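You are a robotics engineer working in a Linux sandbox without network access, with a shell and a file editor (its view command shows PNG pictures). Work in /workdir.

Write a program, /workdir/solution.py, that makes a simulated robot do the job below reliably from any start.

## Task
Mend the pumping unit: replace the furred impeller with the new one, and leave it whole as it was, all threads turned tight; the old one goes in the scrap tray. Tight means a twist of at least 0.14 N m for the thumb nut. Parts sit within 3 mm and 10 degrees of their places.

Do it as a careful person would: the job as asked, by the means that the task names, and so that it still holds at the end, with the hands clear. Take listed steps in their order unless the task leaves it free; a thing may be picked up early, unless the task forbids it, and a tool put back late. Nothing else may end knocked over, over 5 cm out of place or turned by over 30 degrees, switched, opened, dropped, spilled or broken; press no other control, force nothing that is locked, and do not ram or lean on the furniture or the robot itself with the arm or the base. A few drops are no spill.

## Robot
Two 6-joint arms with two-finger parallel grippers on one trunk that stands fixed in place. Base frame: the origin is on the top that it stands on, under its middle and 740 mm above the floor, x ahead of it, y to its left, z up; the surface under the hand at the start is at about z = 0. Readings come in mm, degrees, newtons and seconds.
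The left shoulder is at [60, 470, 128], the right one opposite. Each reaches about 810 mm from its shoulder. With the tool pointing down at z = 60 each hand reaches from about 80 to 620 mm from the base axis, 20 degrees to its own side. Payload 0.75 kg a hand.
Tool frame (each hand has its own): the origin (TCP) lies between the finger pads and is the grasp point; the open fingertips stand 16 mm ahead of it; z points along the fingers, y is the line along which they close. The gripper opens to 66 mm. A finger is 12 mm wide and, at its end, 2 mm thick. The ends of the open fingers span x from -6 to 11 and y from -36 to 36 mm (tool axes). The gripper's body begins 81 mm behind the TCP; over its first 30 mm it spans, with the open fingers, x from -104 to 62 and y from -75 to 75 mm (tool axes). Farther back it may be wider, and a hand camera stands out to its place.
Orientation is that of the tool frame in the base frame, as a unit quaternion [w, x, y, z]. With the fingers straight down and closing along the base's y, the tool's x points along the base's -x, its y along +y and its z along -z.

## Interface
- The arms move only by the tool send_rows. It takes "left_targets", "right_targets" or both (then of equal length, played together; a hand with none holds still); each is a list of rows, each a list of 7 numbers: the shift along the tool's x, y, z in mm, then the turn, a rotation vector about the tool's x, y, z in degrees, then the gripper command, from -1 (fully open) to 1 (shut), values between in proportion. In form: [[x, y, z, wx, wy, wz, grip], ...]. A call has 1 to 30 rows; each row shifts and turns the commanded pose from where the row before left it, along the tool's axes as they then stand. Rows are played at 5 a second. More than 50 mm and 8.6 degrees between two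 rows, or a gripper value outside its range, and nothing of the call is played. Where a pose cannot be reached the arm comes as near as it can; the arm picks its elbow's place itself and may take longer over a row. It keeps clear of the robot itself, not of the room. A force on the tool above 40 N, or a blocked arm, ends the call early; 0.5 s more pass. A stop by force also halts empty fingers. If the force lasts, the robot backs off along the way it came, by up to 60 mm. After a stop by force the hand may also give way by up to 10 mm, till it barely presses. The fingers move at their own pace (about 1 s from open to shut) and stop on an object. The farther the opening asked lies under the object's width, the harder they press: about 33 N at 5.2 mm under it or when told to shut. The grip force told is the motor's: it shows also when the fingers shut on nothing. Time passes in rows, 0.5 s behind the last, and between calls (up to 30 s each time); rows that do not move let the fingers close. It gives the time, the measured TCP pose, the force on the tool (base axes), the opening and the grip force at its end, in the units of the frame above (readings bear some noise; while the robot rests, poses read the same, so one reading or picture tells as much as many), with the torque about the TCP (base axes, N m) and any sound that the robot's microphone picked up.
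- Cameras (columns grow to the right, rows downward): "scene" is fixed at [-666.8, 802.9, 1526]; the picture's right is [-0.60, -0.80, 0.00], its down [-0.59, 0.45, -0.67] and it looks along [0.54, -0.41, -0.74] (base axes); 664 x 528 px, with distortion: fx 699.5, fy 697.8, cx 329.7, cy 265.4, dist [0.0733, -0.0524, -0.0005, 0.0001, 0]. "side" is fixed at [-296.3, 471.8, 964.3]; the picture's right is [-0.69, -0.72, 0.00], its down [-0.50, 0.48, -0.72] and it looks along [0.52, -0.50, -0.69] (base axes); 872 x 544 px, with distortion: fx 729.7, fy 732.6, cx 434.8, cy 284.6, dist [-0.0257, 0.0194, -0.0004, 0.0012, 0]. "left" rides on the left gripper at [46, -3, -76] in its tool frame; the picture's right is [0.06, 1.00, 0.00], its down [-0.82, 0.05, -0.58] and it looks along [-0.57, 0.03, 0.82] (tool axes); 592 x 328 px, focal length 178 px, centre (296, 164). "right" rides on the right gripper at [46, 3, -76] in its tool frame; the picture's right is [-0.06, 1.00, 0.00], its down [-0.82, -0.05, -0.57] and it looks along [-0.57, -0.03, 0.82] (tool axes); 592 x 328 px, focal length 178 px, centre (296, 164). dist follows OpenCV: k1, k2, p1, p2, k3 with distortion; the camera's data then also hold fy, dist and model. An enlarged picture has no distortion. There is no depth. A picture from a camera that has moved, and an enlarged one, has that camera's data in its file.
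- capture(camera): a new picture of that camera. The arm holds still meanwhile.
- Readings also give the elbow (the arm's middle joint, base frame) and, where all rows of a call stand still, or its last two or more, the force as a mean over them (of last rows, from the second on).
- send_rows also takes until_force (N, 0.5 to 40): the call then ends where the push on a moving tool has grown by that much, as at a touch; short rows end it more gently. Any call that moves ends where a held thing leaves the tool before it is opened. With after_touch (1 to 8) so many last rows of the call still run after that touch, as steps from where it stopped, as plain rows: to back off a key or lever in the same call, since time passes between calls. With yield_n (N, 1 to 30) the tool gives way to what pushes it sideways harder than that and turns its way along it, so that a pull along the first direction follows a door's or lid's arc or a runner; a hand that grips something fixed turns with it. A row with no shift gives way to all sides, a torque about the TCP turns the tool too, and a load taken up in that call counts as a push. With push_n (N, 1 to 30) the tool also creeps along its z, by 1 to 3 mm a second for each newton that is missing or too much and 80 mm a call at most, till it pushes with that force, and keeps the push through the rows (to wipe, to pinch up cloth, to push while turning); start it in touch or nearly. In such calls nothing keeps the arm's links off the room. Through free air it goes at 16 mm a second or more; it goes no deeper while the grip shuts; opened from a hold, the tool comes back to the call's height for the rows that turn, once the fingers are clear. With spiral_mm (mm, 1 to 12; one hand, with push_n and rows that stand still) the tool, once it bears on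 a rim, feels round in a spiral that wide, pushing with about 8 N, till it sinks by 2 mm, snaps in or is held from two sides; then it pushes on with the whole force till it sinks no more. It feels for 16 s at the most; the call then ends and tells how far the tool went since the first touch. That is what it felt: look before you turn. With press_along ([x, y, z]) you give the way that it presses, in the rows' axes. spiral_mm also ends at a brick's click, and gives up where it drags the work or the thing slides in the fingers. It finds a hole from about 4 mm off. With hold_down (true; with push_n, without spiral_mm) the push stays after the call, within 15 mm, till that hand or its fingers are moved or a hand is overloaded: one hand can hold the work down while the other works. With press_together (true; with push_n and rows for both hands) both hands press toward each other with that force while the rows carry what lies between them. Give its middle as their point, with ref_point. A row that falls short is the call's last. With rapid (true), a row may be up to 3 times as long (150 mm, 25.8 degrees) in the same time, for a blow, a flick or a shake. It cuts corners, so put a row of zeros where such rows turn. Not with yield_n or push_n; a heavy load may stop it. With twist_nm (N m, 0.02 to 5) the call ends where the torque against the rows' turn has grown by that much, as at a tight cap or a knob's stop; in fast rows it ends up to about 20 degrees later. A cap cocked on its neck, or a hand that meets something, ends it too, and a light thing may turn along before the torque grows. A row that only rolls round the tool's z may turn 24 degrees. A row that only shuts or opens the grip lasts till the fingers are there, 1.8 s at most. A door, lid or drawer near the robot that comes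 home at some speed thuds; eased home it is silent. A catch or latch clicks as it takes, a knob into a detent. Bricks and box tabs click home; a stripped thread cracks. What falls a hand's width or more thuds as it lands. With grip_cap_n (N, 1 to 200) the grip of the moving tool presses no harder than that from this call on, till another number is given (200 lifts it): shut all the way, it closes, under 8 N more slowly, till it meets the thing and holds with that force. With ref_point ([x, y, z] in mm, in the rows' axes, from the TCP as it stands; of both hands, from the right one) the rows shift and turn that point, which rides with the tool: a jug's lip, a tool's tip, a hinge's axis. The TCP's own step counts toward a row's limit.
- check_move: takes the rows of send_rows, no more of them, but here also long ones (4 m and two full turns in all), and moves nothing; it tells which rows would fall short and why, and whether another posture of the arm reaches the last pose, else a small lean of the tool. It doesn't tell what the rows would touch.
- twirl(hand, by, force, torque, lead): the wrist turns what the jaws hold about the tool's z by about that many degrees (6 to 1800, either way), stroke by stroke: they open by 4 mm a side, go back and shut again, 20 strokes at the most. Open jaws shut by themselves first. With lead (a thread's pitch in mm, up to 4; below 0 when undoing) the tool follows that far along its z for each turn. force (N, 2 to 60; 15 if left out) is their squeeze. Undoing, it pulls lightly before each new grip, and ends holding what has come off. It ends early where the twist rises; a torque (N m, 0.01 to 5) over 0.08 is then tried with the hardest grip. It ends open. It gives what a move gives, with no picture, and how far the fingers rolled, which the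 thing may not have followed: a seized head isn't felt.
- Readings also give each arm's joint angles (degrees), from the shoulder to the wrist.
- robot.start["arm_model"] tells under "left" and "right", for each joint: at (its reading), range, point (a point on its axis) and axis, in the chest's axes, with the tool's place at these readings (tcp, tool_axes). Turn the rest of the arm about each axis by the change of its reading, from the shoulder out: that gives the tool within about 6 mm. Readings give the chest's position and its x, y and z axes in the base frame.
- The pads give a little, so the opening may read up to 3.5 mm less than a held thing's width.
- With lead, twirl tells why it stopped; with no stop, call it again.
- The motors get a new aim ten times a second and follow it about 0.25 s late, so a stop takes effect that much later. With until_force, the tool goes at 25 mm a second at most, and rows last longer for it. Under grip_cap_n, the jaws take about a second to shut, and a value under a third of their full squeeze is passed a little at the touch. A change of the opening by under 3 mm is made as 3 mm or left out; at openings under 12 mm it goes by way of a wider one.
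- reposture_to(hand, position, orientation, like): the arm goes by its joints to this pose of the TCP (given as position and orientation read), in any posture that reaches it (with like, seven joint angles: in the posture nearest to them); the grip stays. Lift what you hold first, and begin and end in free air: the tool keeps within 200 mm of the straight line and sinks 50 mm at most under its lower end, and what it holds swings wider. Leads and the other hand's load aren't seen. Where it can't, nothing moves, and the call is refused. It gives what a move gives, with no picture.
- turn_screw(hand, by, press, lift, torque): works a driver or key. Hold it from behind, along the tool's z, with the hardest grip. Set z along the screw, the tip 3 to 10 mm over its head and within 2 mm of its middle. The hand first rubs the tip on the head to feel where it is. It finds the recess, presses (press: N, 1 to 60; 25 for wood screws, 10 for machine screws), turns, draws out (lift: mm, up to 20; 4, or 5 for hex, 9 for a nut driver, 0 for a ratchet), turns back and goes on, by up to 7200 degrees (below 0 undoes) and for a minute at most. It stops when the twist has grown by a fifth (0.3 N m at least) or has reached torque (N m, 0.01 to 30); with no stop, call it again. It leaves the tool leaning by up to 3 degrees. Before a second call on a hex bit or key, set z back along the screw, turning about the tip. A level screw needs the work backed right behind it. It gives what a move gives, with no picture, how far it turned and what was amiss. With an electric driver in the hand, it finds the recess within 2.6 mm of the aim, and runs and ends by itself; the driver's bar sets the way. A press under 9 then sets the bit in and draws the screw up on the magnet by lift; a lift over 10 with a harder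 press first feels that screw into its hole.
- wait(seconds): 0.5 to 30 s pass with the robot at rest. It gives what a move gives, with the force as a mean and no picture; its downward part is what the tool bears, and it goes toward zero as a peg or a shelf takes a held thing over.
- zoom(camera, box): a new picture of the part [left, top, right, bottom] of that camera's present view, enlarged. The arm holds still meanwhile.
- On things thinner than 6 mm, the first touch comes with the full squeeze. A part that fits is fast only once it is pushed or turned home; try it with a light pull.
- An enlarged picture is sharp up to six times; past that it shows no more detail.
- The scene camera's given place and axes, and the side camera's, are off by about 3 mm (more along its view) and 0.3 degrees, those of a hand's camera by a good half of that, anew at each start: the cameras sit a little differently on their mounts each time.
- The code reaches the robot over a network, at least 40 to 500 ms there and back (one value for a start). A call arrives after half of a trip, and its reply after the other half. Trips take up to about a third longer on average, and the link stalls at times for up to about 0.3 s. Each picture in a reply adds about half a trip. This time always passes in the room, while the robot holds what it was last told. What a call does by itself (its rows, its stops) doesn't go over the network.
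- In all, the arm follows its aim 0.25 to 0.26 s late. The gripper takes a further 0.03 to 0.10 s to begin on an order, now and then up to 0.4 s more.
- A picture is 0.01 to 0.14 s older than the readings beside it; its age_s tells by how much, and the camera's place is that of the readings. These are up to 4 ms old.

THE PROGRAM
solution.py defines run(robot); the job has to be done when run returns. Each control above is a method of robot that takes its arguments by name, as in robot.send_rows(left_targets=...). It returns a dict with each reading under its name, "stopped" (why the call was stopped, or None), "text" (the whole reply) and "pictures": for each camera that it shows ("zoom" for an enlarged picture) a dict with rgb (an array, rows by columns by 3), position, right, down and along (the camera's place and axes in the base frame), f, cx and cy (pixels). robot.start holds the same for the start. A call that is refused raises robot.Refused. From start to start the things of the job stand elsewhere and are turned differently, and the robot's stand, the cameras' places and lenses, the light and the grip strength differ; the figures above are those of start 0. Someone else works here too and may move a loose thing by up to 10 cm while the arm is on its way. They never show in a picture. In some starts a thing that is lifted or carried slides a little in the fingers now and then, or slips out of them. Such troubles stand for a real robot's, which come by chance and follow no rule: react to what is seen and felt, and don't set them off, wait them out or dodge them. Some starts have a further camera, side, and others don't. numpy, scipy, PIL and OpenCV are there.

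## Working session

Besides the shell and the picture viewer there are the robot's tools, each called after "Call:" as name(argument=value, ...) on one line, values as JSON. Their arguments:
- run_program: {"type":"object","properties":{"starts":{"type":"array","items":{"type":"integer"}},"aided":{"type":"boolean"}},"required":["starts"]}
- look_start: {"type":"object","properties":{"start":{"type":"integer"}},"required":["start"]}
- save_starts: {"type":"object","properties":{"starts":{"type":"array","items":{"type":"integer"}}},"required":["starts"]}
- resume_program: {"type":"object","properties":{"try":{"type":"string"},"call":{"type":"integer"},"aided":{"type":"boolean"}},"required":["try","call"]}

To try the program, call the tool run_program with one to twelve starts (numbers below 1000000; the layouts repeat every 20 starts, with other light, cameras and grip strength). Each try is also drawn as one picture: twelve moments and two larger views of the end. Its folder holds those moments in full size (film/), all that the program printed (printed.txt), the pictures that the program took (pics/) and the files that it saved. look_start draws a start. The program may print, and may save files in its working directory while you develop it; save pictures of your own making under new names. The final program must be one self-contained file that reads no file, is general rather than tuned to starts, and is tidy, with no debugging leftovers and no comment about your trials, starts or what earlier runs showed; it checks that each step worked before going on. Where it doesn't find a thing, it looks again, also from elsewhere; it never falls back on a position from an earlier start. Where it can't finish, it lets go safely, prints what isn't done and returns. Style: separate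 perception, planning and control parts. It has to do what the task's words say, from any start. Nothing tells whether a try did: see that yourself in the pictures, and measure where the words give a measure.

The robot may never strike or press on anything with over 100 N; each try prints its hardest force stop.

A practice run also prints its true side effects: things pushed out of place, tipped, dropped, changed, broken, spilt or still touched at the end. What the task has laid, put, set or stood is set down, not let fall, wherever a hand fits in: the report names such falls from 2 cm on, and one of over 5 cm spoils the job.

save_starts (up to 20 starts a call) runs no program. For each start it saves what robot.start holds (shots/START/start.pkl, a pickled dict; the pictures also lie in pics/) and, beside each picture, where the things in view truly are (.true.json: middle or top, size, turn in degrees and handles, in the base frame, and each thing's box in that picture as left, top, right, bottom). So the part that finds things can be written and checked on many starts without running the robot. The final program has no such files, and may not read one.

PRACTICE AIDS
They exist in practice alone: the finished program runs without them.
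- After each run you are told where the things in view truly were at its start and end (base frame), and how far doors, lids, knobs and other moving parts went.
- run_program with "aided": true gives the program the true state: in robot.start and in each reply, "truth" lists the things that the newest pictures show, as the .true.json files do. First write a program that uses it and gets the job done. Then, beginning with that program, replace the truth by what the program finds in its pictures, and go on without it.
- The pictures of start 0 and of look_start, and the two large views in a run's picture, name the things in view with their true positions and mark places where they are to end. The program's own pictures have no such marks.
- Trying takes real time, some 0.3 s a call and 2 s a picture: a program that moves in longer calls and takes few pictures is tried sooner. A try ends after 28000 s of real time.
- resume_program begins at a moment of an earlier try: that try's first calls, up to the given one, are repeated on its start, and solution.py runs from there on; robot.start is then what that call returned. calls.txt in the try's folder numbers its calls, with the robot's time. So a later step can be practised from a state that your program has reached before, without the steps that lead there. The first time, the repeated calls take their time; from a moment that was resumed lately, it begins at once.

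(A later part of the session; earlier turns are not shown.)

```bash
cd /workdir; sed -n 301,600p src/g_job.py; cat dev/hooks.py dev/x3.py
```

```text
                arm.move(nudged(arm.pose, [0, 0, -PINCH_APPROACH, 0, 0, 0]), step=8)
                return
        raise Trouble(f"there is no room to set the {part.name} down")

    def clear_hands(self):
        """Leaves both hands empty and high up."""
        for arm in self.arms:
            arm.estimate_aim()
            if arm.pose[2, 3] < TRAVEL_CLEARANCE + 20:
                arm.move(at_height(arm.pose, TRAVEL_CLEARANCE + 30), step=12)
            if arm.held and arm.held.lost:
                self.lay_down(arm)
            elif arm.held:
                self.park(arm, [arm])


# ----------------------------------------------------------------------------
# Control: the repair
# ----------------------------------------------------------------------------

WRIST_SWING = 160.0
STROKE_LEAD = 0.71  # mm that the nut travels in one stroke
TIGHT, WELL_TIGHT = 0.19, 0.27  # N m, beyond the wrist's own friction
SEARCH = [(0, 0, 0), (0, 0, 0), (1.2, 0, 3), (-1.2, 0, -3), (0, 1.2, -3), (0, -1.2, 3), (2.2, 0, 6), (-2.2, 0, -6)]
ATTEMPTS = 5


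class Repair:
    """The steps of the job. Each can be tried again from wherever it left the parts."""

    def __init__(self, robot):
        things = make_things()
        self.strainer, self.cover, self.nut, self.old, self.new, self.tray = things
        self.bench = Bench(robot, things)
        self.key_yaw = None  # of the shaft's square

    @property
    def arm(self):
        return self.bench.main

    def steps(self):
        return [
            ("look the table over", self.survey),
            ("take off the strainer", partial(self.remove, self.strainer)),
            ("take off the inlet cover", partial(self.remove, self.cover)),
            ("take off the thumb nut", partial(self.remove, self.nut)),
            ("put the furred impeller in the scrap tray", self.scrap),
            ("fit the new impeller", partial(self.refit, self.new)),
            ("screw the thumb nut tight", partial(self.refit, self.nut)),
            ("put on the inlet cover", partial(self.refit, self.cover)),
            ("put on the strainer", partial(self.refit, self.strainer)),
        ]

    def attempt(self, step):
        """Tries a step till it works; tells whether it did."""
        for number in range(ATTEMPTS):
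            try:
                if number:
                    self.bench.clear_hands()
                step()
                return True
            except (Trouble, self.bench.robot.Refused) as trouble:
                print(f"Trouble: {trouble}.")
        return False

    def withdraw(self):
        self.bench.clear_hands()
        for arm in self.bench.arms:
            self.bench.rest(arm)

    def survey(self):
        self.bench.survey()
        for part in (self.strainer, self.cover, self.nut, self.old):
            part.pose = self.on_pump(part.seat)
        self.bench.find(self.tray)
        self.bench.find(self.new)

    def on_pump(self, height, yaw=None):
        return upright(self.bench.pump[:3, 3] + UP * height, yaw_of(self.bench.pump) if yaw is None else yaw)

    def outward_yaw(self, like=None):
        """The tool's yaw over the pump with the wrist least rolled, up to quarter turns from `like`."""
        yaw = self.arm.model.outward_yaw(self.bench.pump[:3, 3])
        return yaw if like is None else yaw + wrap(like - yaw, 90)

    def inspect(self, part):
        """Looks for the part on the pump from just above; tells whether it is there."""
        bench, guess = self.bench, self.on_pump(part.seat, yaw_of(part.pose))
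        if level_distance(self.arm.pose[:3, 3], guess[:3, 3]) > 10 or abs(self.arm.pose[2, 3] - part.seat - 70) > 40:
            bench.hover(bench.use(self.arm), part, part.grasp(self.outward_yaw(), pose=guess))
        bench.sight_pump(part.bulk(guess))
        view = self.arm.look(part.bulk(guess), 14)
        fit = measure_on_pump(view, part, guess)
        if not fit.good or part.lost and part.streaked and not is_right_way_round(view, part, fit.pose):
            return False
        part.pose, part.lost = fit.pose, False
        return True

    def trace(self, part):
        """Finds a part that fell."""
        if part.lost and not (level_distance(part.place, self.bench.pump[:3, 3]) < 60 and self.inspect(part)):
            self.bench.recover(part)

    # Taking apart

    def remove(self, part):
        self.trace(part)
        if not part.lies_about:
            self.take_off(part)
            self.bench.park(self.arm, [self.arm])

    def take_off(self, part):
        bench, arm = self.bench, self.bench.use(self.arm)
        bench.hover(arm, part, part.grasp(self.outward_yaw()))
        self.inspect(part)
        if part is self.old:
            self.key_yaw = yaw_of(part.pose)
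        part.pose = self.on_pump(part.seat if part.is_home else part.place[2], yaw_of(part.pose))
        if part is self.nut:
            self.unscrew()
        else:
            tool = part.grasp(self.outward_yaw(yaw_of(part.pose) + 45 if part.keyed else None))
            bench.hover(arm, part, tool)
            bench.grip(arm, part, tool)
        gripped = arm.pose
        arm.move(shifted(gripped, UP * 8), step=2, touching=True)
        if arm.pose[2, 3] < gripped[2, 3] + 4:
            if not arm.strain(shifted(gripped, UP * max(4, part.entry - part.place[2])), 36, 2):
                bench.let_go(arm)
                raise Trouble(f"the {part.name} doesn't come off")
        arm.move(at_height(gripped, max(arm.pose[2, 3], gripped[2, 3] + part.mouth + 8 - part.place[2])), step=5)

    def regrip_nut(self, height, wrist, force=200):
        arm, nut = self.arm, self.nut
        if arm.held:
            arm.relax()
            arm.release()
            arm.set_opening(nut.gape)
        arm.roll(wrist - arm.joints[5])
        arm.estimate_aim()
        nut.pose = self.on_pump(height)
        self.bench.grip(arm, nut, nut.grasp(yaw_of(arm.pose)), force, tolerance=1.3)

    def unscrew(self):
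        arm, nut = self.arm, self.nut
        start = nut.place[2]
        for stroke in range(14):
            height = min(start + stroke * STROKE_LEAD, nut.entry - 2)
            self.regrip_nut(height, WRIST_SWING)
            if stroke == 0:
                arm.roll(-30, step=4)
            arm.roll(-WRIST_SWING - arm.joints[5], advance=-STROKE_LEAD)
            if height > nut.entry - 4.5:
                before = arm.pose
                arm.move(shifted(before, UP * 5), step=2, touching=True)
                if arm.pose[2, 3] > before[2, 3] + 2.8:
                    return
        self.bench.let_go(arm)
        raise Trouble("the thumb nut doesn't come off")

    def scrap(self):
        bench, old, tray = self.bench, self.old, self.tray

        def into_tray(arm, hold):
            return bench.table.best_release(arm.model, old, hold, tray.place + UP * tray.floor, tray)

        self.trace(old)
        if not old.lies_about:
            self.take_off(old)
            if into_tray(self.arm, self.arm.hold) is None:
                bench.park(self.arm, bench.arms)
        arm = self.arm
        if not arm.held:
            bench.find(old)
            if tray.holds(old):
                return
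            arm = bench.pick_up_anyhow(old, sorted(bench.arms, key=lambda arm: level_distance(tray.place, arm.model.shoulder)))
        bench.find(tray, arm)
        pose = into_tray(arm, arm.hold)
        if pose is None or not bench.set_down(arm, pose):
            raise Trouble("the hand can't get into the scrap tray")
        bench.find(tray, arm)
        bench.find(old, arm)
        if not tray.holds(old):
            raise Trouble("the furred impeller isn't in the scrap tray")

    # Putting together

    def refit(self, part):
        fell = part.lost
        self.trace(part)
        if part.lies_about or not fell:
            self.remove(part)
            self.bench.fetch(part)
            self.enter(part)
        if part is self.nut:
            self.screw_on()
        else:
            self.press_home(part)

    def home_yaw(self, part):
        """How the held part is to be turned on the pump."""
        in_hand = yaw_of(self.arm.held_pose) - yaw_of(self.arm.pose)
        if part.keyed:
            return self.outward_yaw(self.key_yaw - in_hand) + in_hand
        return self.outward_yaw() + WRIST_SWING + in_hand if part is self.nut else yaw_of(self.bench.pump)

    def enter(self, part):
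        """Lowers the held part into line with the shaft."""
        arm = self.arm
        for x, y, turn in SEARCH:
            arm.travel(self.on_pump(part.mouth + 8, self.home_yaw(part)) @ inverse(arm.hold))
            self.bench.measure_hold(arm)
            self.bench.sight_pump(part.bulk(arm.held_pose))
            tool = shifted(self.on_pump(0, self.home_yaw(part) + turn), [x, y, 0]) @ inverse(arm.hold)
            arm.move(shifted(tool, UP * (part.mouth + 4)), step=6)
            arm.come_down(shifted(tool, UP * (part.mouth + 1.5)), 0.7)
            arm.move(shifted(tool, UP * (part.entry - 6)), step=2, touching=True)
            if arm.held_pose[2, 3] < part.entry or arm.strain(shifted(tool, UP * part.entry), 15, 2):
                return
            arm.move(shifted(tool, UP * (part.mouth + 8)), step=4)
        raise Trouble(f"the {part.name} doesn't go on")

    def press_home(self, part):
        bench, arm = self.bench, self.arm
        for _ in range(3):
            if not arm.held:
                bench.grip(arm, part, part.grasp(yaw_of(arm.pose)))
            tool = at_height(arm.pose, arm.pose[2, 3] + part.seat - arm.held_pose[2, 3])
            arm.move(shifted(tool, UP * -2), step=3, touching=True)
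            arm.strain(shifted(tool, UP * (-4 if part.keyed else -10)), 32, 3)
            bench.let_go(arm)
            if not self.inspect(part):
                part.lost = True
                break
            if part.is_home:
                return
        raise Trouble(f"the {part.name} doesn't go home")

    def screw_on(self):
        arm, nut = self.arm, self.nut
        start, idle = nut.entry - 2.3 if arm.held else nut.place[2], []
        for stroke in range(14):
            if stroke or not arm.held:
                self.regrip_nut(max(start - stroke * STROKE_LEAD, nut.seat), -WRIST_SWING, force=22)
            if not arm.roll(WRIST_SWING - arm.joints[5], step=8, advance=STROKE_LEAD, twist_nm=0.1):
                idle.append(arm.twist)
                continue
            self.bench.let_go(arm)
            if self.inspect(nut) and nut.is_home and self.tighten(np.median(idle or [0.05])):
                return
        if arm.held:
            self.bench.let_go(arm)
        raise Trouble("the thumb nut doesn't get tight")

    def tighten(self, idle):
        """Turns the nut in small steps till it is well tight or the fingers slip; tells whether it is tight."""
        arm = self.arm
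        self.regrip_nut(self.nut.seat, -60)
        start, last, most = arm.pose, 0.0, 0.0
        while most < WELL_TIGHT and arm.joints[5] < 40 and level_distance(arm.pose[:3, 3], start[:3, 3]) < 1.5:
            arm.roll(2.5)
            twist = arm.twist - idle
            last, most = twist, max(most, (last + twist) / 2)
        self.bench.let_go(arm)
        return most > TIGHT


def run(robot):
    repair = Repair(robot)
    steps = repair.steps()
    while steps and repair.attempt(steps[0][1]):
        steps.pop(0)
    repair.attempt(repair.withdraw)
    print("Not done: " + "; ".join(name for name, _ in steps) + "." if steps else "The pump is mended.")


# ---- development hooks (not part of the final program) ----
import pickle, time, traceback, sys, os
np.set_printoptions(precision=1, suppress=True, linewidth=170)
LOG = open('log.txt', 'w'); REC = []; STATE = dict(n=0, t=0, truth={}, depth=0, fits=[])
def log(*a): print(f"{STATE['n']:4d} {STATE['t']:6.1f}", ' ' * STATE['depth'], *a, file=LOG, flush=True)
class Spy:
    def __init__(s, robot): s.r = robot; s.start = robot.start; s.Refused = robot.Refused; s.keep('start', {}, robot.start)
    def keep(s, name, k, r):
        r2 = dict(r); r2['pictures'] = {c: {**p, 'rgb': cv2.imencode('.png', p['rgb'])[1]} for c, p in r['pictures'].items()}
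        REC.append((name, k, r2)); STATE['t'] = r.get('t', STATE['t'])
        if r['pictures']: STATE['truth'] = {t['name']: t for t in r.get('truth', [])}; STATE['pic'] = STATE['n']
    def __getattr__(s, name):
        def call(**k):
            r = getattr(s.r, name)(**k); STATE['n'] += 1; s.keep(name, k, r)
            extra = [l for l in r['text'].split('\n') if not l.startswith(('right_', 'left_', 'chest', 't:', 'stops so far', 'left joints', 'right joints'))] if name == 'send_rows' else []
            if extra: log('!!', ' | '.join(extra)[:300])
            return r
        return call
def brief(x):
    if isinstance(x, np.ndarray) and x.shape == (4, 4): return f"<{x[0,3]:.1f} {x[1,3]:.1f} {x[2,3]:.1f} y{yaw_of(x):.1f} t{tilt_of(x):.1f}>"
    if isinstance(x, Fit): return f"{brief(x.pose)} {x.share:.2f}/{x.count}"
    if isinstance(x, Thing): return x.name
    if isinstance(x, Arm): return x.side
    if isinstance(x, (float, np.floating)): return f'{x:.2f}'
    if isinstance(x, np.ndarray) and x.ndim > 1: return '.'
    if isinstance(x, (int, str, bool, type(None), np.ndarray, np.bool_)): return str(x)
    return '.'
def trace(cls, names, after=None):
    for name in names:
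        if not hasattr(cls, name): continue
        def wrapper(self, *a, _f=getattr(cls, name), _n=name, **k):
            if not after: log(_n, *map(brief, a)); STATE['depth'] += 1
            try: r = _f(self, *a, **k)
            except Exception as e:
                log(_n, 'raised', repr(e)); raise
            finally:
                if not after: STATE['depth'] -= 1
            if after: log(_n, after(self, a, r))
            return r
        setattr(cls, name, wrapper)
def armstate(arm, a, r):
    e = f"err {-difference(arm.model.within_reach(a[0]), arm.pose)}" if a and isinstance(a[0], np.ndarray) and a[0].shape == (4, 4) else ' '.join(map(brief, a))
    return f"{arm.side[0]} {e} at {brief(arm.pose)} F{arm.force} tw {arm.twist:.2f} o {arm.opening:.1f} q6 {arm.joints[5]:.0f} {'' if r is None else r}"
trace(Arm, ['move', 'settle', 'shut', 'relax', 'roll', 'strain', 'set_opening'], armstate)
trace(Table, ['likely_falls'], lambda s, a, r: ' '.join(map(str, r)))
trace(Table, ['best_pinch'], lambda s, a, r: r and f'{brief(r[0])} w{r[1]} slant {angle_between(-r[0][:3,2], a[1].pose[:3,2]):.0f}')
trace(Table, ['best_righting'], lambda s, a, r: r is not None and f'{brief(r)} part {brief(r @ a[2])}')
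trace(Bench, [n for n, f in vars(Bench).items() if callable(f) and n not in ('__init__', 'use', 'arm_for', 'rest')])
trace(Repair, [n for n, f in vars(Repair).items() if callable(f) and n not in ('__init__', 'on_pump', 'outward_yaw', 'home_yaw', 'steps', 'attempt', 'trace')])
def true_of(name):
    t = STATE['truth'].get(name)
    return '' if t is None or 'centre' not in t else f"TRUE {t['centre'][:2]} z{t['foot_top_z'][0]} y{t['yaw']} t{t['tilt']}"
def spy_fit(name):
    f = globals()[name]
    def wrapper(view, *a, **k):
        STATE['in'] = STATE.get('in', 0) + 1
        try: r = f(view, *a, **k)
        finally: STATE['in'] -= 1
        if not STATE['in']:
            thing = a[0] if a and isinstance(a[0], Thing) else None
            if name == 'measure': log('* pump top off by', transform(r.pose, UP * 170) - transform(a[1], UP * 170), brief(r)[-20:])
            else: log('*', name, *map(brief, a[:2]), '->', brief(r), true_of(thing.name if thing else 'strainer'))
            STATE['fits'].append(dict(fn=name, n=STATE.get('pic'), cam=view.pose.copy(), f=view.focal, thing=thing and thing.name, args=[x for x in a if isinstance(x, (np.ndarray, list, float))],
                pose=getattr(r, 'pose', r), share=getattr(r, 'share', 1), truth=STATE['truth'], blocked=np.packbits(view.blocked), fingers=STATE.get('fingers')))
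        return r
    globals()[name] = wrapper
for _n in [n for n in list(globals()) if n.startswith('measure') and n != 'measure_mount'] + ['find_pump']: spy_fit(_n)
_look = Arm.look
def look(self, *a, **k):
    STATE['fingers'] = (self.pose, self.opening); return _look(self, *a, **k)
Arm.look = look
SNAPS = {}
def snapshot(rep, label):
    b = rep.bench
    if b.table is None: return
    arms = {a.side: {**{k: copy.deepcopy(v) for k, v in vars(a).items() if isinstance(v, (np.ndarray, float, int))}, 'model': dict(vars(a.model)), 'held': a.held and a.held.name} for a in b.arms}
    SNAPS[STATE['n']] = dict(label=label, arms=arms, things={t.name: (copy.deepcopy(t.pose), t.lost) for t in b.things}, key_yaw=rep.key_yaw, main=b.main.side, table=(b.table.pump.copy(), np.packbits(b.table.bare)), leaflet=b.table.leaflet)
for _n in ('trace', 'remove', 'scrap', 'refit', 'enter', 'press_home', 'screw_on', 'tighten', 'unscrew'):
    def _w(self, *a, _f=getattr(Repair, _n), _n=_n):
        snapshot(self, ' '.join([_n, *map(brief, a)])); return _f(self, *a)
    setattr(Repair, _n, _w)
def restore(robot, run, n):
    d = pickle.load(open(f'/workdir/runs/{run}/rec.pkl', 'rb')); start = d['rec'][0][2]; s = d['snaps'][n]
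    robot.start = {**start, 'pictures': {c: {**p, 'rgb': cv2.imdecode(p['rgb'], 1)} for c, p in start['pictures'].items()}}
    REC[:] = [d['rec'][0]] + [None] * n; STATE['n'] = n
    rep = Repair(robot); b = rep.bench; named = {t.name: t for t in b.things}
    for name, (pose, lost) in s['things'].items(): named[name].pose, named[name].lost = pose, lost
    for a in b.arms:
        v = dict(s['arms'][a.side]); a.model = copy.copy(a.nominal); vars(a.model).update(v.pop('model')); a.held = named.get(v.pop('held')); vars(a).update(v)
    b.main, b.helper = sorted(b.arms, key=lambda a: a.side != s['main']); rep.key_yaw = s['key_yaw']
    b.table = Table(s['table'][0], b.things); b.table.bare = np.unpackbits(s['table'][1])[:b.table.bare.size].reshape(b.table.bare.shape).astype(bool); b.table.leaflet = s.get('leaflet'); b.table.learn([])
    log('resumed at', s['label']); return rep
def go_on(rep, first):
    steps = rep.steps()[first:]
    while steps and rep.attempt(steps[0][1]): steps.pop(0)
    rep.attempt(rep.withdraw); print('left:', [n for n, _ in steps])
_run = run
def run(robot):
    t0 = time.time()
    try: _run(Spy(robot))
    except Exception: log(traceback.format_exc()); print(traceback.format_exc()[-600:])
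    finally:
        pickle.dump(dict(rec=REC, fits=STATE['fits'], snaps=SNAPS), open('rec.pkl', 'wb'))
        print('calls', STATE['n'], 'sim', STATE['t'], 'real', round(time.time() - t0), 'cpu', round(time.process_time()))
def _run(robot):
    p = robot.start['left_position']
    run, n = ('039_start62', 131) if p[0] > 206 else ('039_start71', 129)
    rep = restore(robot, run, n)
    for a in rep.bench.arms: a.span = 0.0
    go_on(rep, 3)
```

```bash
cd /workdir; ls runs | tail -5; cat dev/L; cat dev/pic.py; cat dev/t29.py; grep -h "measure_fallen" runs/040*/log.txt | cut -c1-220
```

```text
039_start71
039_start72
039_start75
039_start76
040_start62
#!/bin/bash
# L runglob from to [grep-v pattern]
grep -v '^ \[' /workdir/runs/$1/log.txt | awk -v a=$2 -v b=$3 '$1>=a && $1<=b' | sed 's/stops so far: [0-9]*, the hardest at [0-9]* N//' | grep -v "!! *$\|set_opening\|relax\|sight_pump\|measure_hold\|let_go${4:+\|$4}" | sed 's/  */ /g' | cut -c1-150
#!/usr/bin/env python3
# pic.py RUN:n ... : pictures of these calls, with the fit drawn if there was one
import sys; sys.path.insert(0,'/workdir/dev')
from lib import *
ims=[]; D={}; things={t.name:t for t in make_things()}
for a in sys.argv[1:]:
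    run,ns=a.split(':'); d=D.setdefault(run,None) or load(f'/workdir/runs/{run}/rec.pkl'); D[run]=d
    for n in map(int,ns.split(',')):
        fits=[f for f in d['fits'] if f['n']==n]
        if fits and isinstance(fits[-1]['pose'],np.ndarray):
            f=fits[-1]; v=recview(d,f); m=(things[f['thing']].body_edges if f['fn']=='measure_fallen' else things[f['thing']].model) if f['thing'] else (open_pump_edges if f['fn']=='measure' else whole_pump_edges)
            im=overlay(v,f['pose'],m,text=f"{run[4:]} {n} {f['fn']} {f['share']:.2f}")
        else:
            p=list(d['rec'][n][2]['pictures'].values())[0]; im=overlay(View({**p,'rgb':cv2.imdecode(p['rgb'],1)}),None,None,text=f'{run[4:]} {n}')
        s=min(640/im.shape[1],440/im.shape[0]); ims.append(cv2.resize(im,None,fx=s,fy=s,interpolation=cv2.INTER_AREA))
sheet(ims,min(3,len(ims)))
import sys; sys.path.insert(0,'dev')
from lib import *
things={t.name:t for t in make_things()}; ims=[]; rng=np.random.default_rng(0)
def show(v,th,fit,text):
    im=overlay(v,fit.pose,th.body_edges,text=''); c=transform(fit.pose,UP*th.height/2); r=int(1.5*max(th.radius,th.height*.7)*v.focal[0]/np.linalg.norm(c-v.eye)); x,y=np.clip(v.project(c),0,v.size).astype(int)
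    im=cv2.resize(np.pad(im,((r,r),(r,r),(0,0)))[y:y+2*r,x:x+2*r],(310,310)); cv2.putText(im,text,(3,14),0,.5,(0,0,0),3); cv2.putText(im,text,(3,14),0,.5,(0,255,255),1); return im
def tilt180(p): return np.degrees(np.arccos(np.clip(p[2,2],-1,1)))
for t in things.values(): t.pose=np.eye(4)
if __name__=='__main__':
  for run,n,off in (('039_start62',135,(-7,19,157)),('039_start71',130,(-20,0,162)),('039_start71',131,(-20,0,162))):
    d=load(f'runs/{run}/rec.pkl'); f=[f for f in d['fits'] if f['n']==n][0]; v=recview(d,f); v.blocked[:]=0; block_fingers(v,f['fingers'][1],f['fingers'][0]); P=list(d['snaps'].values())[0]['table'][0]
    th=things['thumb nut']; t=time.process_time(); fit=measure_fallen(v,th,P[:3,3]+off); print(run,transform(fit.pose,UP*6.5)-P[:3,3],tilt180(fit.pose),fit.share,fit.count,time.process_time()-t); ims.append(show(v,th,fit,f'{fit.share:.2f}'))
  for run in ('039_start60','039_start66','039_start72'):
    d=load(f'runs/{run}/rec.pkl')
    for name in list(things)[:5]:
      for fn in ('measure_on_table','measure_part'):
        fs=[f for f in d['fits'] if f['fn']==fn and f['thing']==name and f['share']>.6]
        if not fs: continue
        f=fs[-1]; v=recview(d,f); th=things[name]; c=transform(f['pose'],UP*th.height/2); fit=measure_fallen(v,th,c+rng.normal(size=3)*th.radius/8)
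        print(run[9:],name[:8],fn[8:],transform(fit.pose,UP*th.height/2)-c,'tilt %.0f %.2f/%d'%(tilt180(fit.pose),fit.share,fit.count))
        if len(ims)<18: ims.append(show(v,th,fit,f'{tilt180(fit.pose):.0f} {fit.share:.2f}'))
  sheet(ims,6)
 140  336.6       * measure_fallen thumb nut [208.  84. 161.] -> <203.2 90.9 167.8 y116.3 t94.3> 0.75/91 TRUE [193.0, 69.0] z144.0 y-122.0 t146
 144  350.9       * measure_fallen thumb nut [205.3  84.7 167.3] -> <201.5 81.0 166.1 y26.6 t143.5> 0.91/129 TRUE [193.0, 69.0] z144.0 y-122.0 t146
 146  362.8       * measure_fallen thumb nut [205.4  81.3 160.9] -> <201.7 80.1 162.8 y31.3 t153.4> 0.93/120 TRUE [193.0, 69.0] z144.0 y-122.0 t146
 151  384.8       * measure_fallen thumb nut [204.6  80.6 157. ] -> <201.7 79.7 165.2 y177.9 t145.7> 0.92/134 TRUE [193.0, 69.0] z144.0 y-122.0 t146
 167  422.2       * measure_fallen thumb nut [204.  80. 161.] -> <201.9 82.4 165.7 y-53.3 t150.6> 0.96/133 TRUE [192.0, 68.0] z145.0 y-121.0 t154
 171  441.3       * measure_fallen thumb nut [205.1  82.3 160. ] -> <201.8 79.5 165.6 y-30.4 t153.6> 0.88/126 TRUE [192.0, 68.0] z145.0 y-121.0 t154
 188  486.7       * measure_fallen thumb nut [200.  84. 161.] -> <201.0 78.5 166.1 y-179.6 t170.4> 0.78/35 TRUE [306.0, 215.0] z0.0 y25.0 t90
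 192  500.9       * measure_fallen thumb nut [200.4  77.6 159.7] -> <191.4 78.3 158.7 y156.6 t92.6> 0.63/97 TRUE [306.0, 215.0] z0.0 y25.0 t90
 194  512.1       * measure_fallen thumb nut [197.3  75.6 158.4] -> <203.8 77.1 171.3 y-178.9 t90.9> 0.55/83 TRUE [306.0, 215.0] z0.0 y25.0 t90
 203  531.1       * measure_fallen thumb nut [224.  72. 161.] -> <220.2 67.8 153.6 y-9.4 t90.3> 0.58/89 TRUE [306.0, 215.0] z0.0 y25.0 t90
 204  531.1       * measure_fallen thumb nut [196.  76. 161.] -> <192.5 76.4 134.4 y-26.3 t79.4> 0.56/87 TRUE [306.0, 215.0] z0.0 y25.0 t90
 205  531.1       * measure_fallen thumb nut [320. 232.   9.] -> <311.6 235.6 18.9 y115.9 t90.7> 0.80/123 TRUE [306.0, 215.0] z0.0 y25.0 t90
 209  557.7       * measure_fallen thumb nut [314.4 229.7  10.9] -> <314.2 232.7 12.6 y-67.0 t90.8> 0.99/151 TRUE [306.0, 215.0] z0.0 y25.0 t90
 230  616.3       * measure_fallen thumb nut [316. 232.   9.] -> <317.8 232.2 8.3 y57.6 t169.8> 0.78/99 TRUE [308.0, 218.0] z0.0 y-108.0 t180
 235  639.8       * measure_fallen thumb nut [318.8 231.6   8. ] -> <316.5 229.5 14.5 y-60.5 t179.0> 0.99/147 TRUE [308.0, 218.0] z0.0 y-108.0 t180
 239  660.3       * measure_fallen thumb nut [316.6 229.5   6.4] -> <316.1 227.8 14.7 y-59.2 t179.6> 1.00/153 TRUE [308.0, 218.0] z0.0 y-108.0 t180
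 253  698.0       * measure_fallen thumb nut [208.  88. 161.] -> <203.8 77.1 162.8 y172.3 t141.7> 0.66/80 TRUE [320.0, 205.0] z-4.0 y-138.0 t90
 257  714.3       * measure_fallen thumb nut [200.6  79.6 157.7] -> <202.4 71.2 166.0 y179.6 t119.1> 0.55/83 TRUE [320.0, 205.0] z-4.0 y-138.0 t90
 259  724.6       * measure_fallen thumb nut [200.   76.3 162.8] -> <220.6 50.0 147.0 y179.9 t174.5> 0.66/92 TRUE [320.0, 205.0] z-4.0 y-138.0 t90
 268  744.8       * measure_fallen thumb nut [224.  56. 161.] -> <221.1 53.7 154.2 y69.3 t96.2> 0.61/94 TRUE [320.0, 205.0] z-4.0 y-138.0 t90
 269  744.8       * measure_fallen thumb nut [224.  72. 161.] -> <220.7 53.7 152.8 y69.1 t96.5> 0.61/93 TRUE [320.0, 205.0] z-4.0 y-138.0 t90
 270  744.8       * measure_fallen thumb nut [332. 220.   9.] -> <325.6 223.3 16.5 y-43.8 t86.5> 0.73/93 TRUE [320.0, 205.0] z-4.0 y-138.0 t90
 274  773.2       * measure_fallen thumb nut [329.8 218.4  11.2] -> <325.6 221.7 13.1 y134.0 t91.2> 0.95/145 TRUE [320.0, 205.0] z-4.0 y-138.0 t90
 291  824.9       * measure_fallen thumb nut [200.  84. 161.] -> <197.5 88.4 154.1 y2.2 t53.4> 0.62/71 TRUE [309.0, 216.0] z0.0 y102.0 t180
 292  824.9       * measure_fallen thumb nut [320. 232.   9.] -> <319.5 229.9 10.1 y63.4 t169.1> 0.79/97 TRUE [309.0, 216.0] z0.0 y102.0 t180
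 296  847.3       * measure_fallen thumb nut [320.2 228.9   8.1] -> <319.3 228.0 13.4 y179.4 t177.1> 0.96/129 TRUE [309.0, 216.0] z0.0 y102.0 t180
 300  866.6       * measure_fallen thumb nut [319.3 227.7   6.7] -> <319.7 226.8 15.5 y-180.0 t178.9> 0.99/152 TRUE [309.0, 216.0] z0.0 y102.0 t180
 316  910.9       * measure_fallen thumb nut [316. 232.   9.] -> <321.8 227.5 2.0 y117.4 t88.4> 0.88/135 TRUE [307.0, 220.0] z-3.0 y-150.0 t90
 320  932.5       * measure_fallen thumb nut [318.5 233.1  11. ] -> <320.7 225.2 12.2 y118.6 t89.2> 0.97/147 TRUE [307.0, 220.0] z-3.0 y-150.0 t90
```

```bash
cd /workdir; cat dev/lib.py; cat dev/ed.py; ls runs/040*; nproc
```

```text
import sys,pickle,glob,json,time
sys.path.insert(0,'/workdir/dev')
for _f in sorted(glob.glob('/workdir/src/*.py')): exec(compile(open(_f).read(),_f,'exec'))
from PIL import Image
np.set_printoptions(precision=2,suppress=True,linewidth=170)
def load(f): return pickle.load(open(f,'rb'))
campose=camera_pose
def toolpose(r,h): return make_pose(r[h+'_position'],Rotation.from_quat(np.roll(r[h+'_orientation'],-1)).as_matrix())
def sheet(ims,cols,width=1900,out='/workdir/pics/m.png'):
    ims=list(ims); h=max(i.shape[0] for i in ims); w=max(i.shape[1] for i in ims)
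    ims=[np.pad(i,((0,h-i.shape[0]),(0,w-i.shape[1]),(0,0))) for i in ims]
    while len(ims)%cols: ims.append(np.zeros_like(ims[0]))
    W=np.vstack([np.hstack(ims[i:i+cols]) for i in range(0,len(ims),cols)])
    im=Image.fromarray(W)
    if W.shape[1]>width: im=im.resize((width,int(W.shape[0]*width/W.shape[1])),Image.LANCZOS)
    im.save(out)
def overlay(view,pose,model,reach=1.,scale=1,gain=None,match=True,text=''):
    im=view.raw.astype(np.float32); g=gain or 170/np.percentile(im,80)
    im=np.clip(im*g,0,255).astype(np.uint8); im[view.blocked>0]=(im[view.blocked>0]*.6+[0,0,60]).astype(np.uint8)
    im=cv2.resize(im,None,fx=scale,fy=scale,interpolation=cv2.INTER_CUBIC)
    if model is not None:
        e=model(transform(inverse(pose),view.eye)) if callable(model) else model; px=view.project(transform(pose,e.points))
        pl,n,c=match_edges(view,pose,e,reach)
        f=lambda p:tuple(int(x) for x in np.clip(((p+.5)*scale-.5)*16,-1e6,1e6))
        tol=np.maximum(1.2,.3*view.focal[0]/np.linalg.norm(transform(pose,e.points)-view.eye,axis=1))
        for p,q,cc,t in zip(px,pl,c,tol):
            if not np.isfinite(cc): continue
            ok=cc>.03
            cv2.circle(im,f(p),20,(255,255,0) if ok and np.linalg.norm(p-q)<t else (255,0,255),-1,cv2.LINE_AA,4)
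    if text: cv2.putText(im,text,(4,16),0,.5,(0,0,0),3); cv2.putText(im,text,(4,16),0,.5,(0,255,255),1)
    return im
def mount(h):
    s=1 if h=='left' else -1
    return make_pose([46.5,-2.75*s,-75.45],Rotation.from_matrix([[0.06*s,-0.8168,-0.5738],[0.9982,0.0491*s,0.0343*s],[0,-0.5748,0.8183]]).as_matrix())
def block_fingers(v,op,tool):
    for s in (1,-1): v.block(transform(tool,finger_bulk(op,s)),.015)
def fit_mount(pic,h,op):
    v=View(pic,mount(h))
    f=fit_model(v,partial(finger_edges,op),np.eye(4),[3,3,3,.01,.01,.01],[8,5,3,1.5,1])
    return inverse(f.pose)@mount(h)
def truth0(n):
    T={}
    for f in glob.glob(f'/workdir/shots/{n%20}/**/*.true.json',recursive=True):
        for t in json.load(open(f))['things']: T[t['name']]=t
    return T
def bundle(items,model,G,free,reach=2.,iters=3,slack=(30,30,30,10,10,10),pivot=0,prior=3.):
    """items: list of [view,pose,model]; refines G[free] and the poses in place"""
    for it in range(iters):
        H=np.eye(len(free))/prior**2; g=np.zeros(len(free)); keep=[]; tot=[]
        for item in items:
            v,pose=item[:2]; mdl=item[2] if len(item)>2 else model
            sl=item[3] if len(item)>3 else slack
            eye=transform(inverse(pose),v.eye); e=mdl(eye,G)
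            pl,n,c=match_edges(v,pose,e,reach); ok=np.nan_to_num(c)>.04
            if ok.sum()<10: keep.append(None); continue
            res=lambda P,pts:np.sum((v.project(transform(P,pts))-pl)*n,1)[ok]
            r=res(pose,e.points); w=1/(1+(r/(.35*reach+.4))**2)**2; tot+=list(r)
            at=lambda x,pose=pose:nudged(pose,x,pivot)
            Jp=np.array([res(at(s),e.points)-r for s in np.eye(6)*1e-3]).T/1e-3
            Jg=[]
            for k in free:
                e2=mdl(eye,{**G,k:G[k]+1e-6})
                Jg.append((res(pose,e2.points)-r)/1e-6 if len(e2)==len(e) else 0*r)
            Jg=np.array(Jg).T.reshape(len(r),len(free))
            A=Jp.T@(Jp*w[:,None])+np.diag(np.array(sl,float)**-2); B=Jp.T@(Jg*w[:,None]); a=Jp.T@(w*r)
            Ai=np.linalg.inv(A)
            H+=Jg.T@(Jg*w[:,None])-B.T@Ai@B; g+=Jg.T@(w*r)-B.T@Ai@a; keep.append((Ai,B,a,at))
        dG=-np.linalg.solve(H,g) if free else np.zeros(0)
        for k,x in zip(free,dG): G[k]+=x
        for item,kp in zip(items,keep):
            if kp: Ai,B,a,at=kp; item[1]=at(-Ai@(a+B@dG))
    sd=np.sqrt(np.diag(np.linalg.inv(H)))*.5 if free else []
    print('med|r| %.2f n %d'%(np.median(np.abs(tot)),len(tot)),' '.join(f'{k}={G[k]:.2f}±{s:.2f}' for k,s in zip(free,sd)))
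def recview(d,fit):
    name,k,r=d['rec'][fit['n']]; p=list(r['pictures'].values())[0] if len(r['pictures'])==1 else None
    v=View({**p,'rgb':cv2.imdecode(p['rgb'],1)},fit['cam']); v.blocked=np.unpackbits(fit['blocked'])[:v.blocked.size].reshape(v.blocked.shape); return v
def rectify(v,pose,z,half=30,ppm=10):
    g=(np.arange(2*half*ppm)+.5)/ppm-half; P=np.stack([*np.meshgrid(g,-g),np.full((len(g),len(g)),z)],-1)
    px=v.project(transform(pose,P)).astype(np.float32); im=cv2.remap(v.raw,px,None,cv2.INTER_CUBIC); im=np.clip(im*(200/np.percentile(im,95)),0,255).astype(np.uint8)
    for t in range(-half,half,5):
        for s in range(-half,half,5): cv2.circle(im,((t+half)*ppm,(s+half)*ppm),2 if t and s else 3,(0,255,255),-1)
    return im
def sub(f,a,b,n=1):
    p='/workdir/'+(f if '/' in f else 'src/'+f); s=open(p).read(); assert s.count(a)>=1,(f,a); assert n==0 or s.count(a)==n,(f,a,s.count(a)); open(p,'w').write(s.replace(a,b))
def between(f,start,end,new):
    p='/workdir/src/'+f; s=open(p).read(); a=s.index(start); b=s.index(end,a) if end else len(s); open(p,'w').write(s[:a]+new+s[b:])
calls.txt
film
film.png
log.txt
pics
printed.txt
rec.pkl
solution.py
2
```

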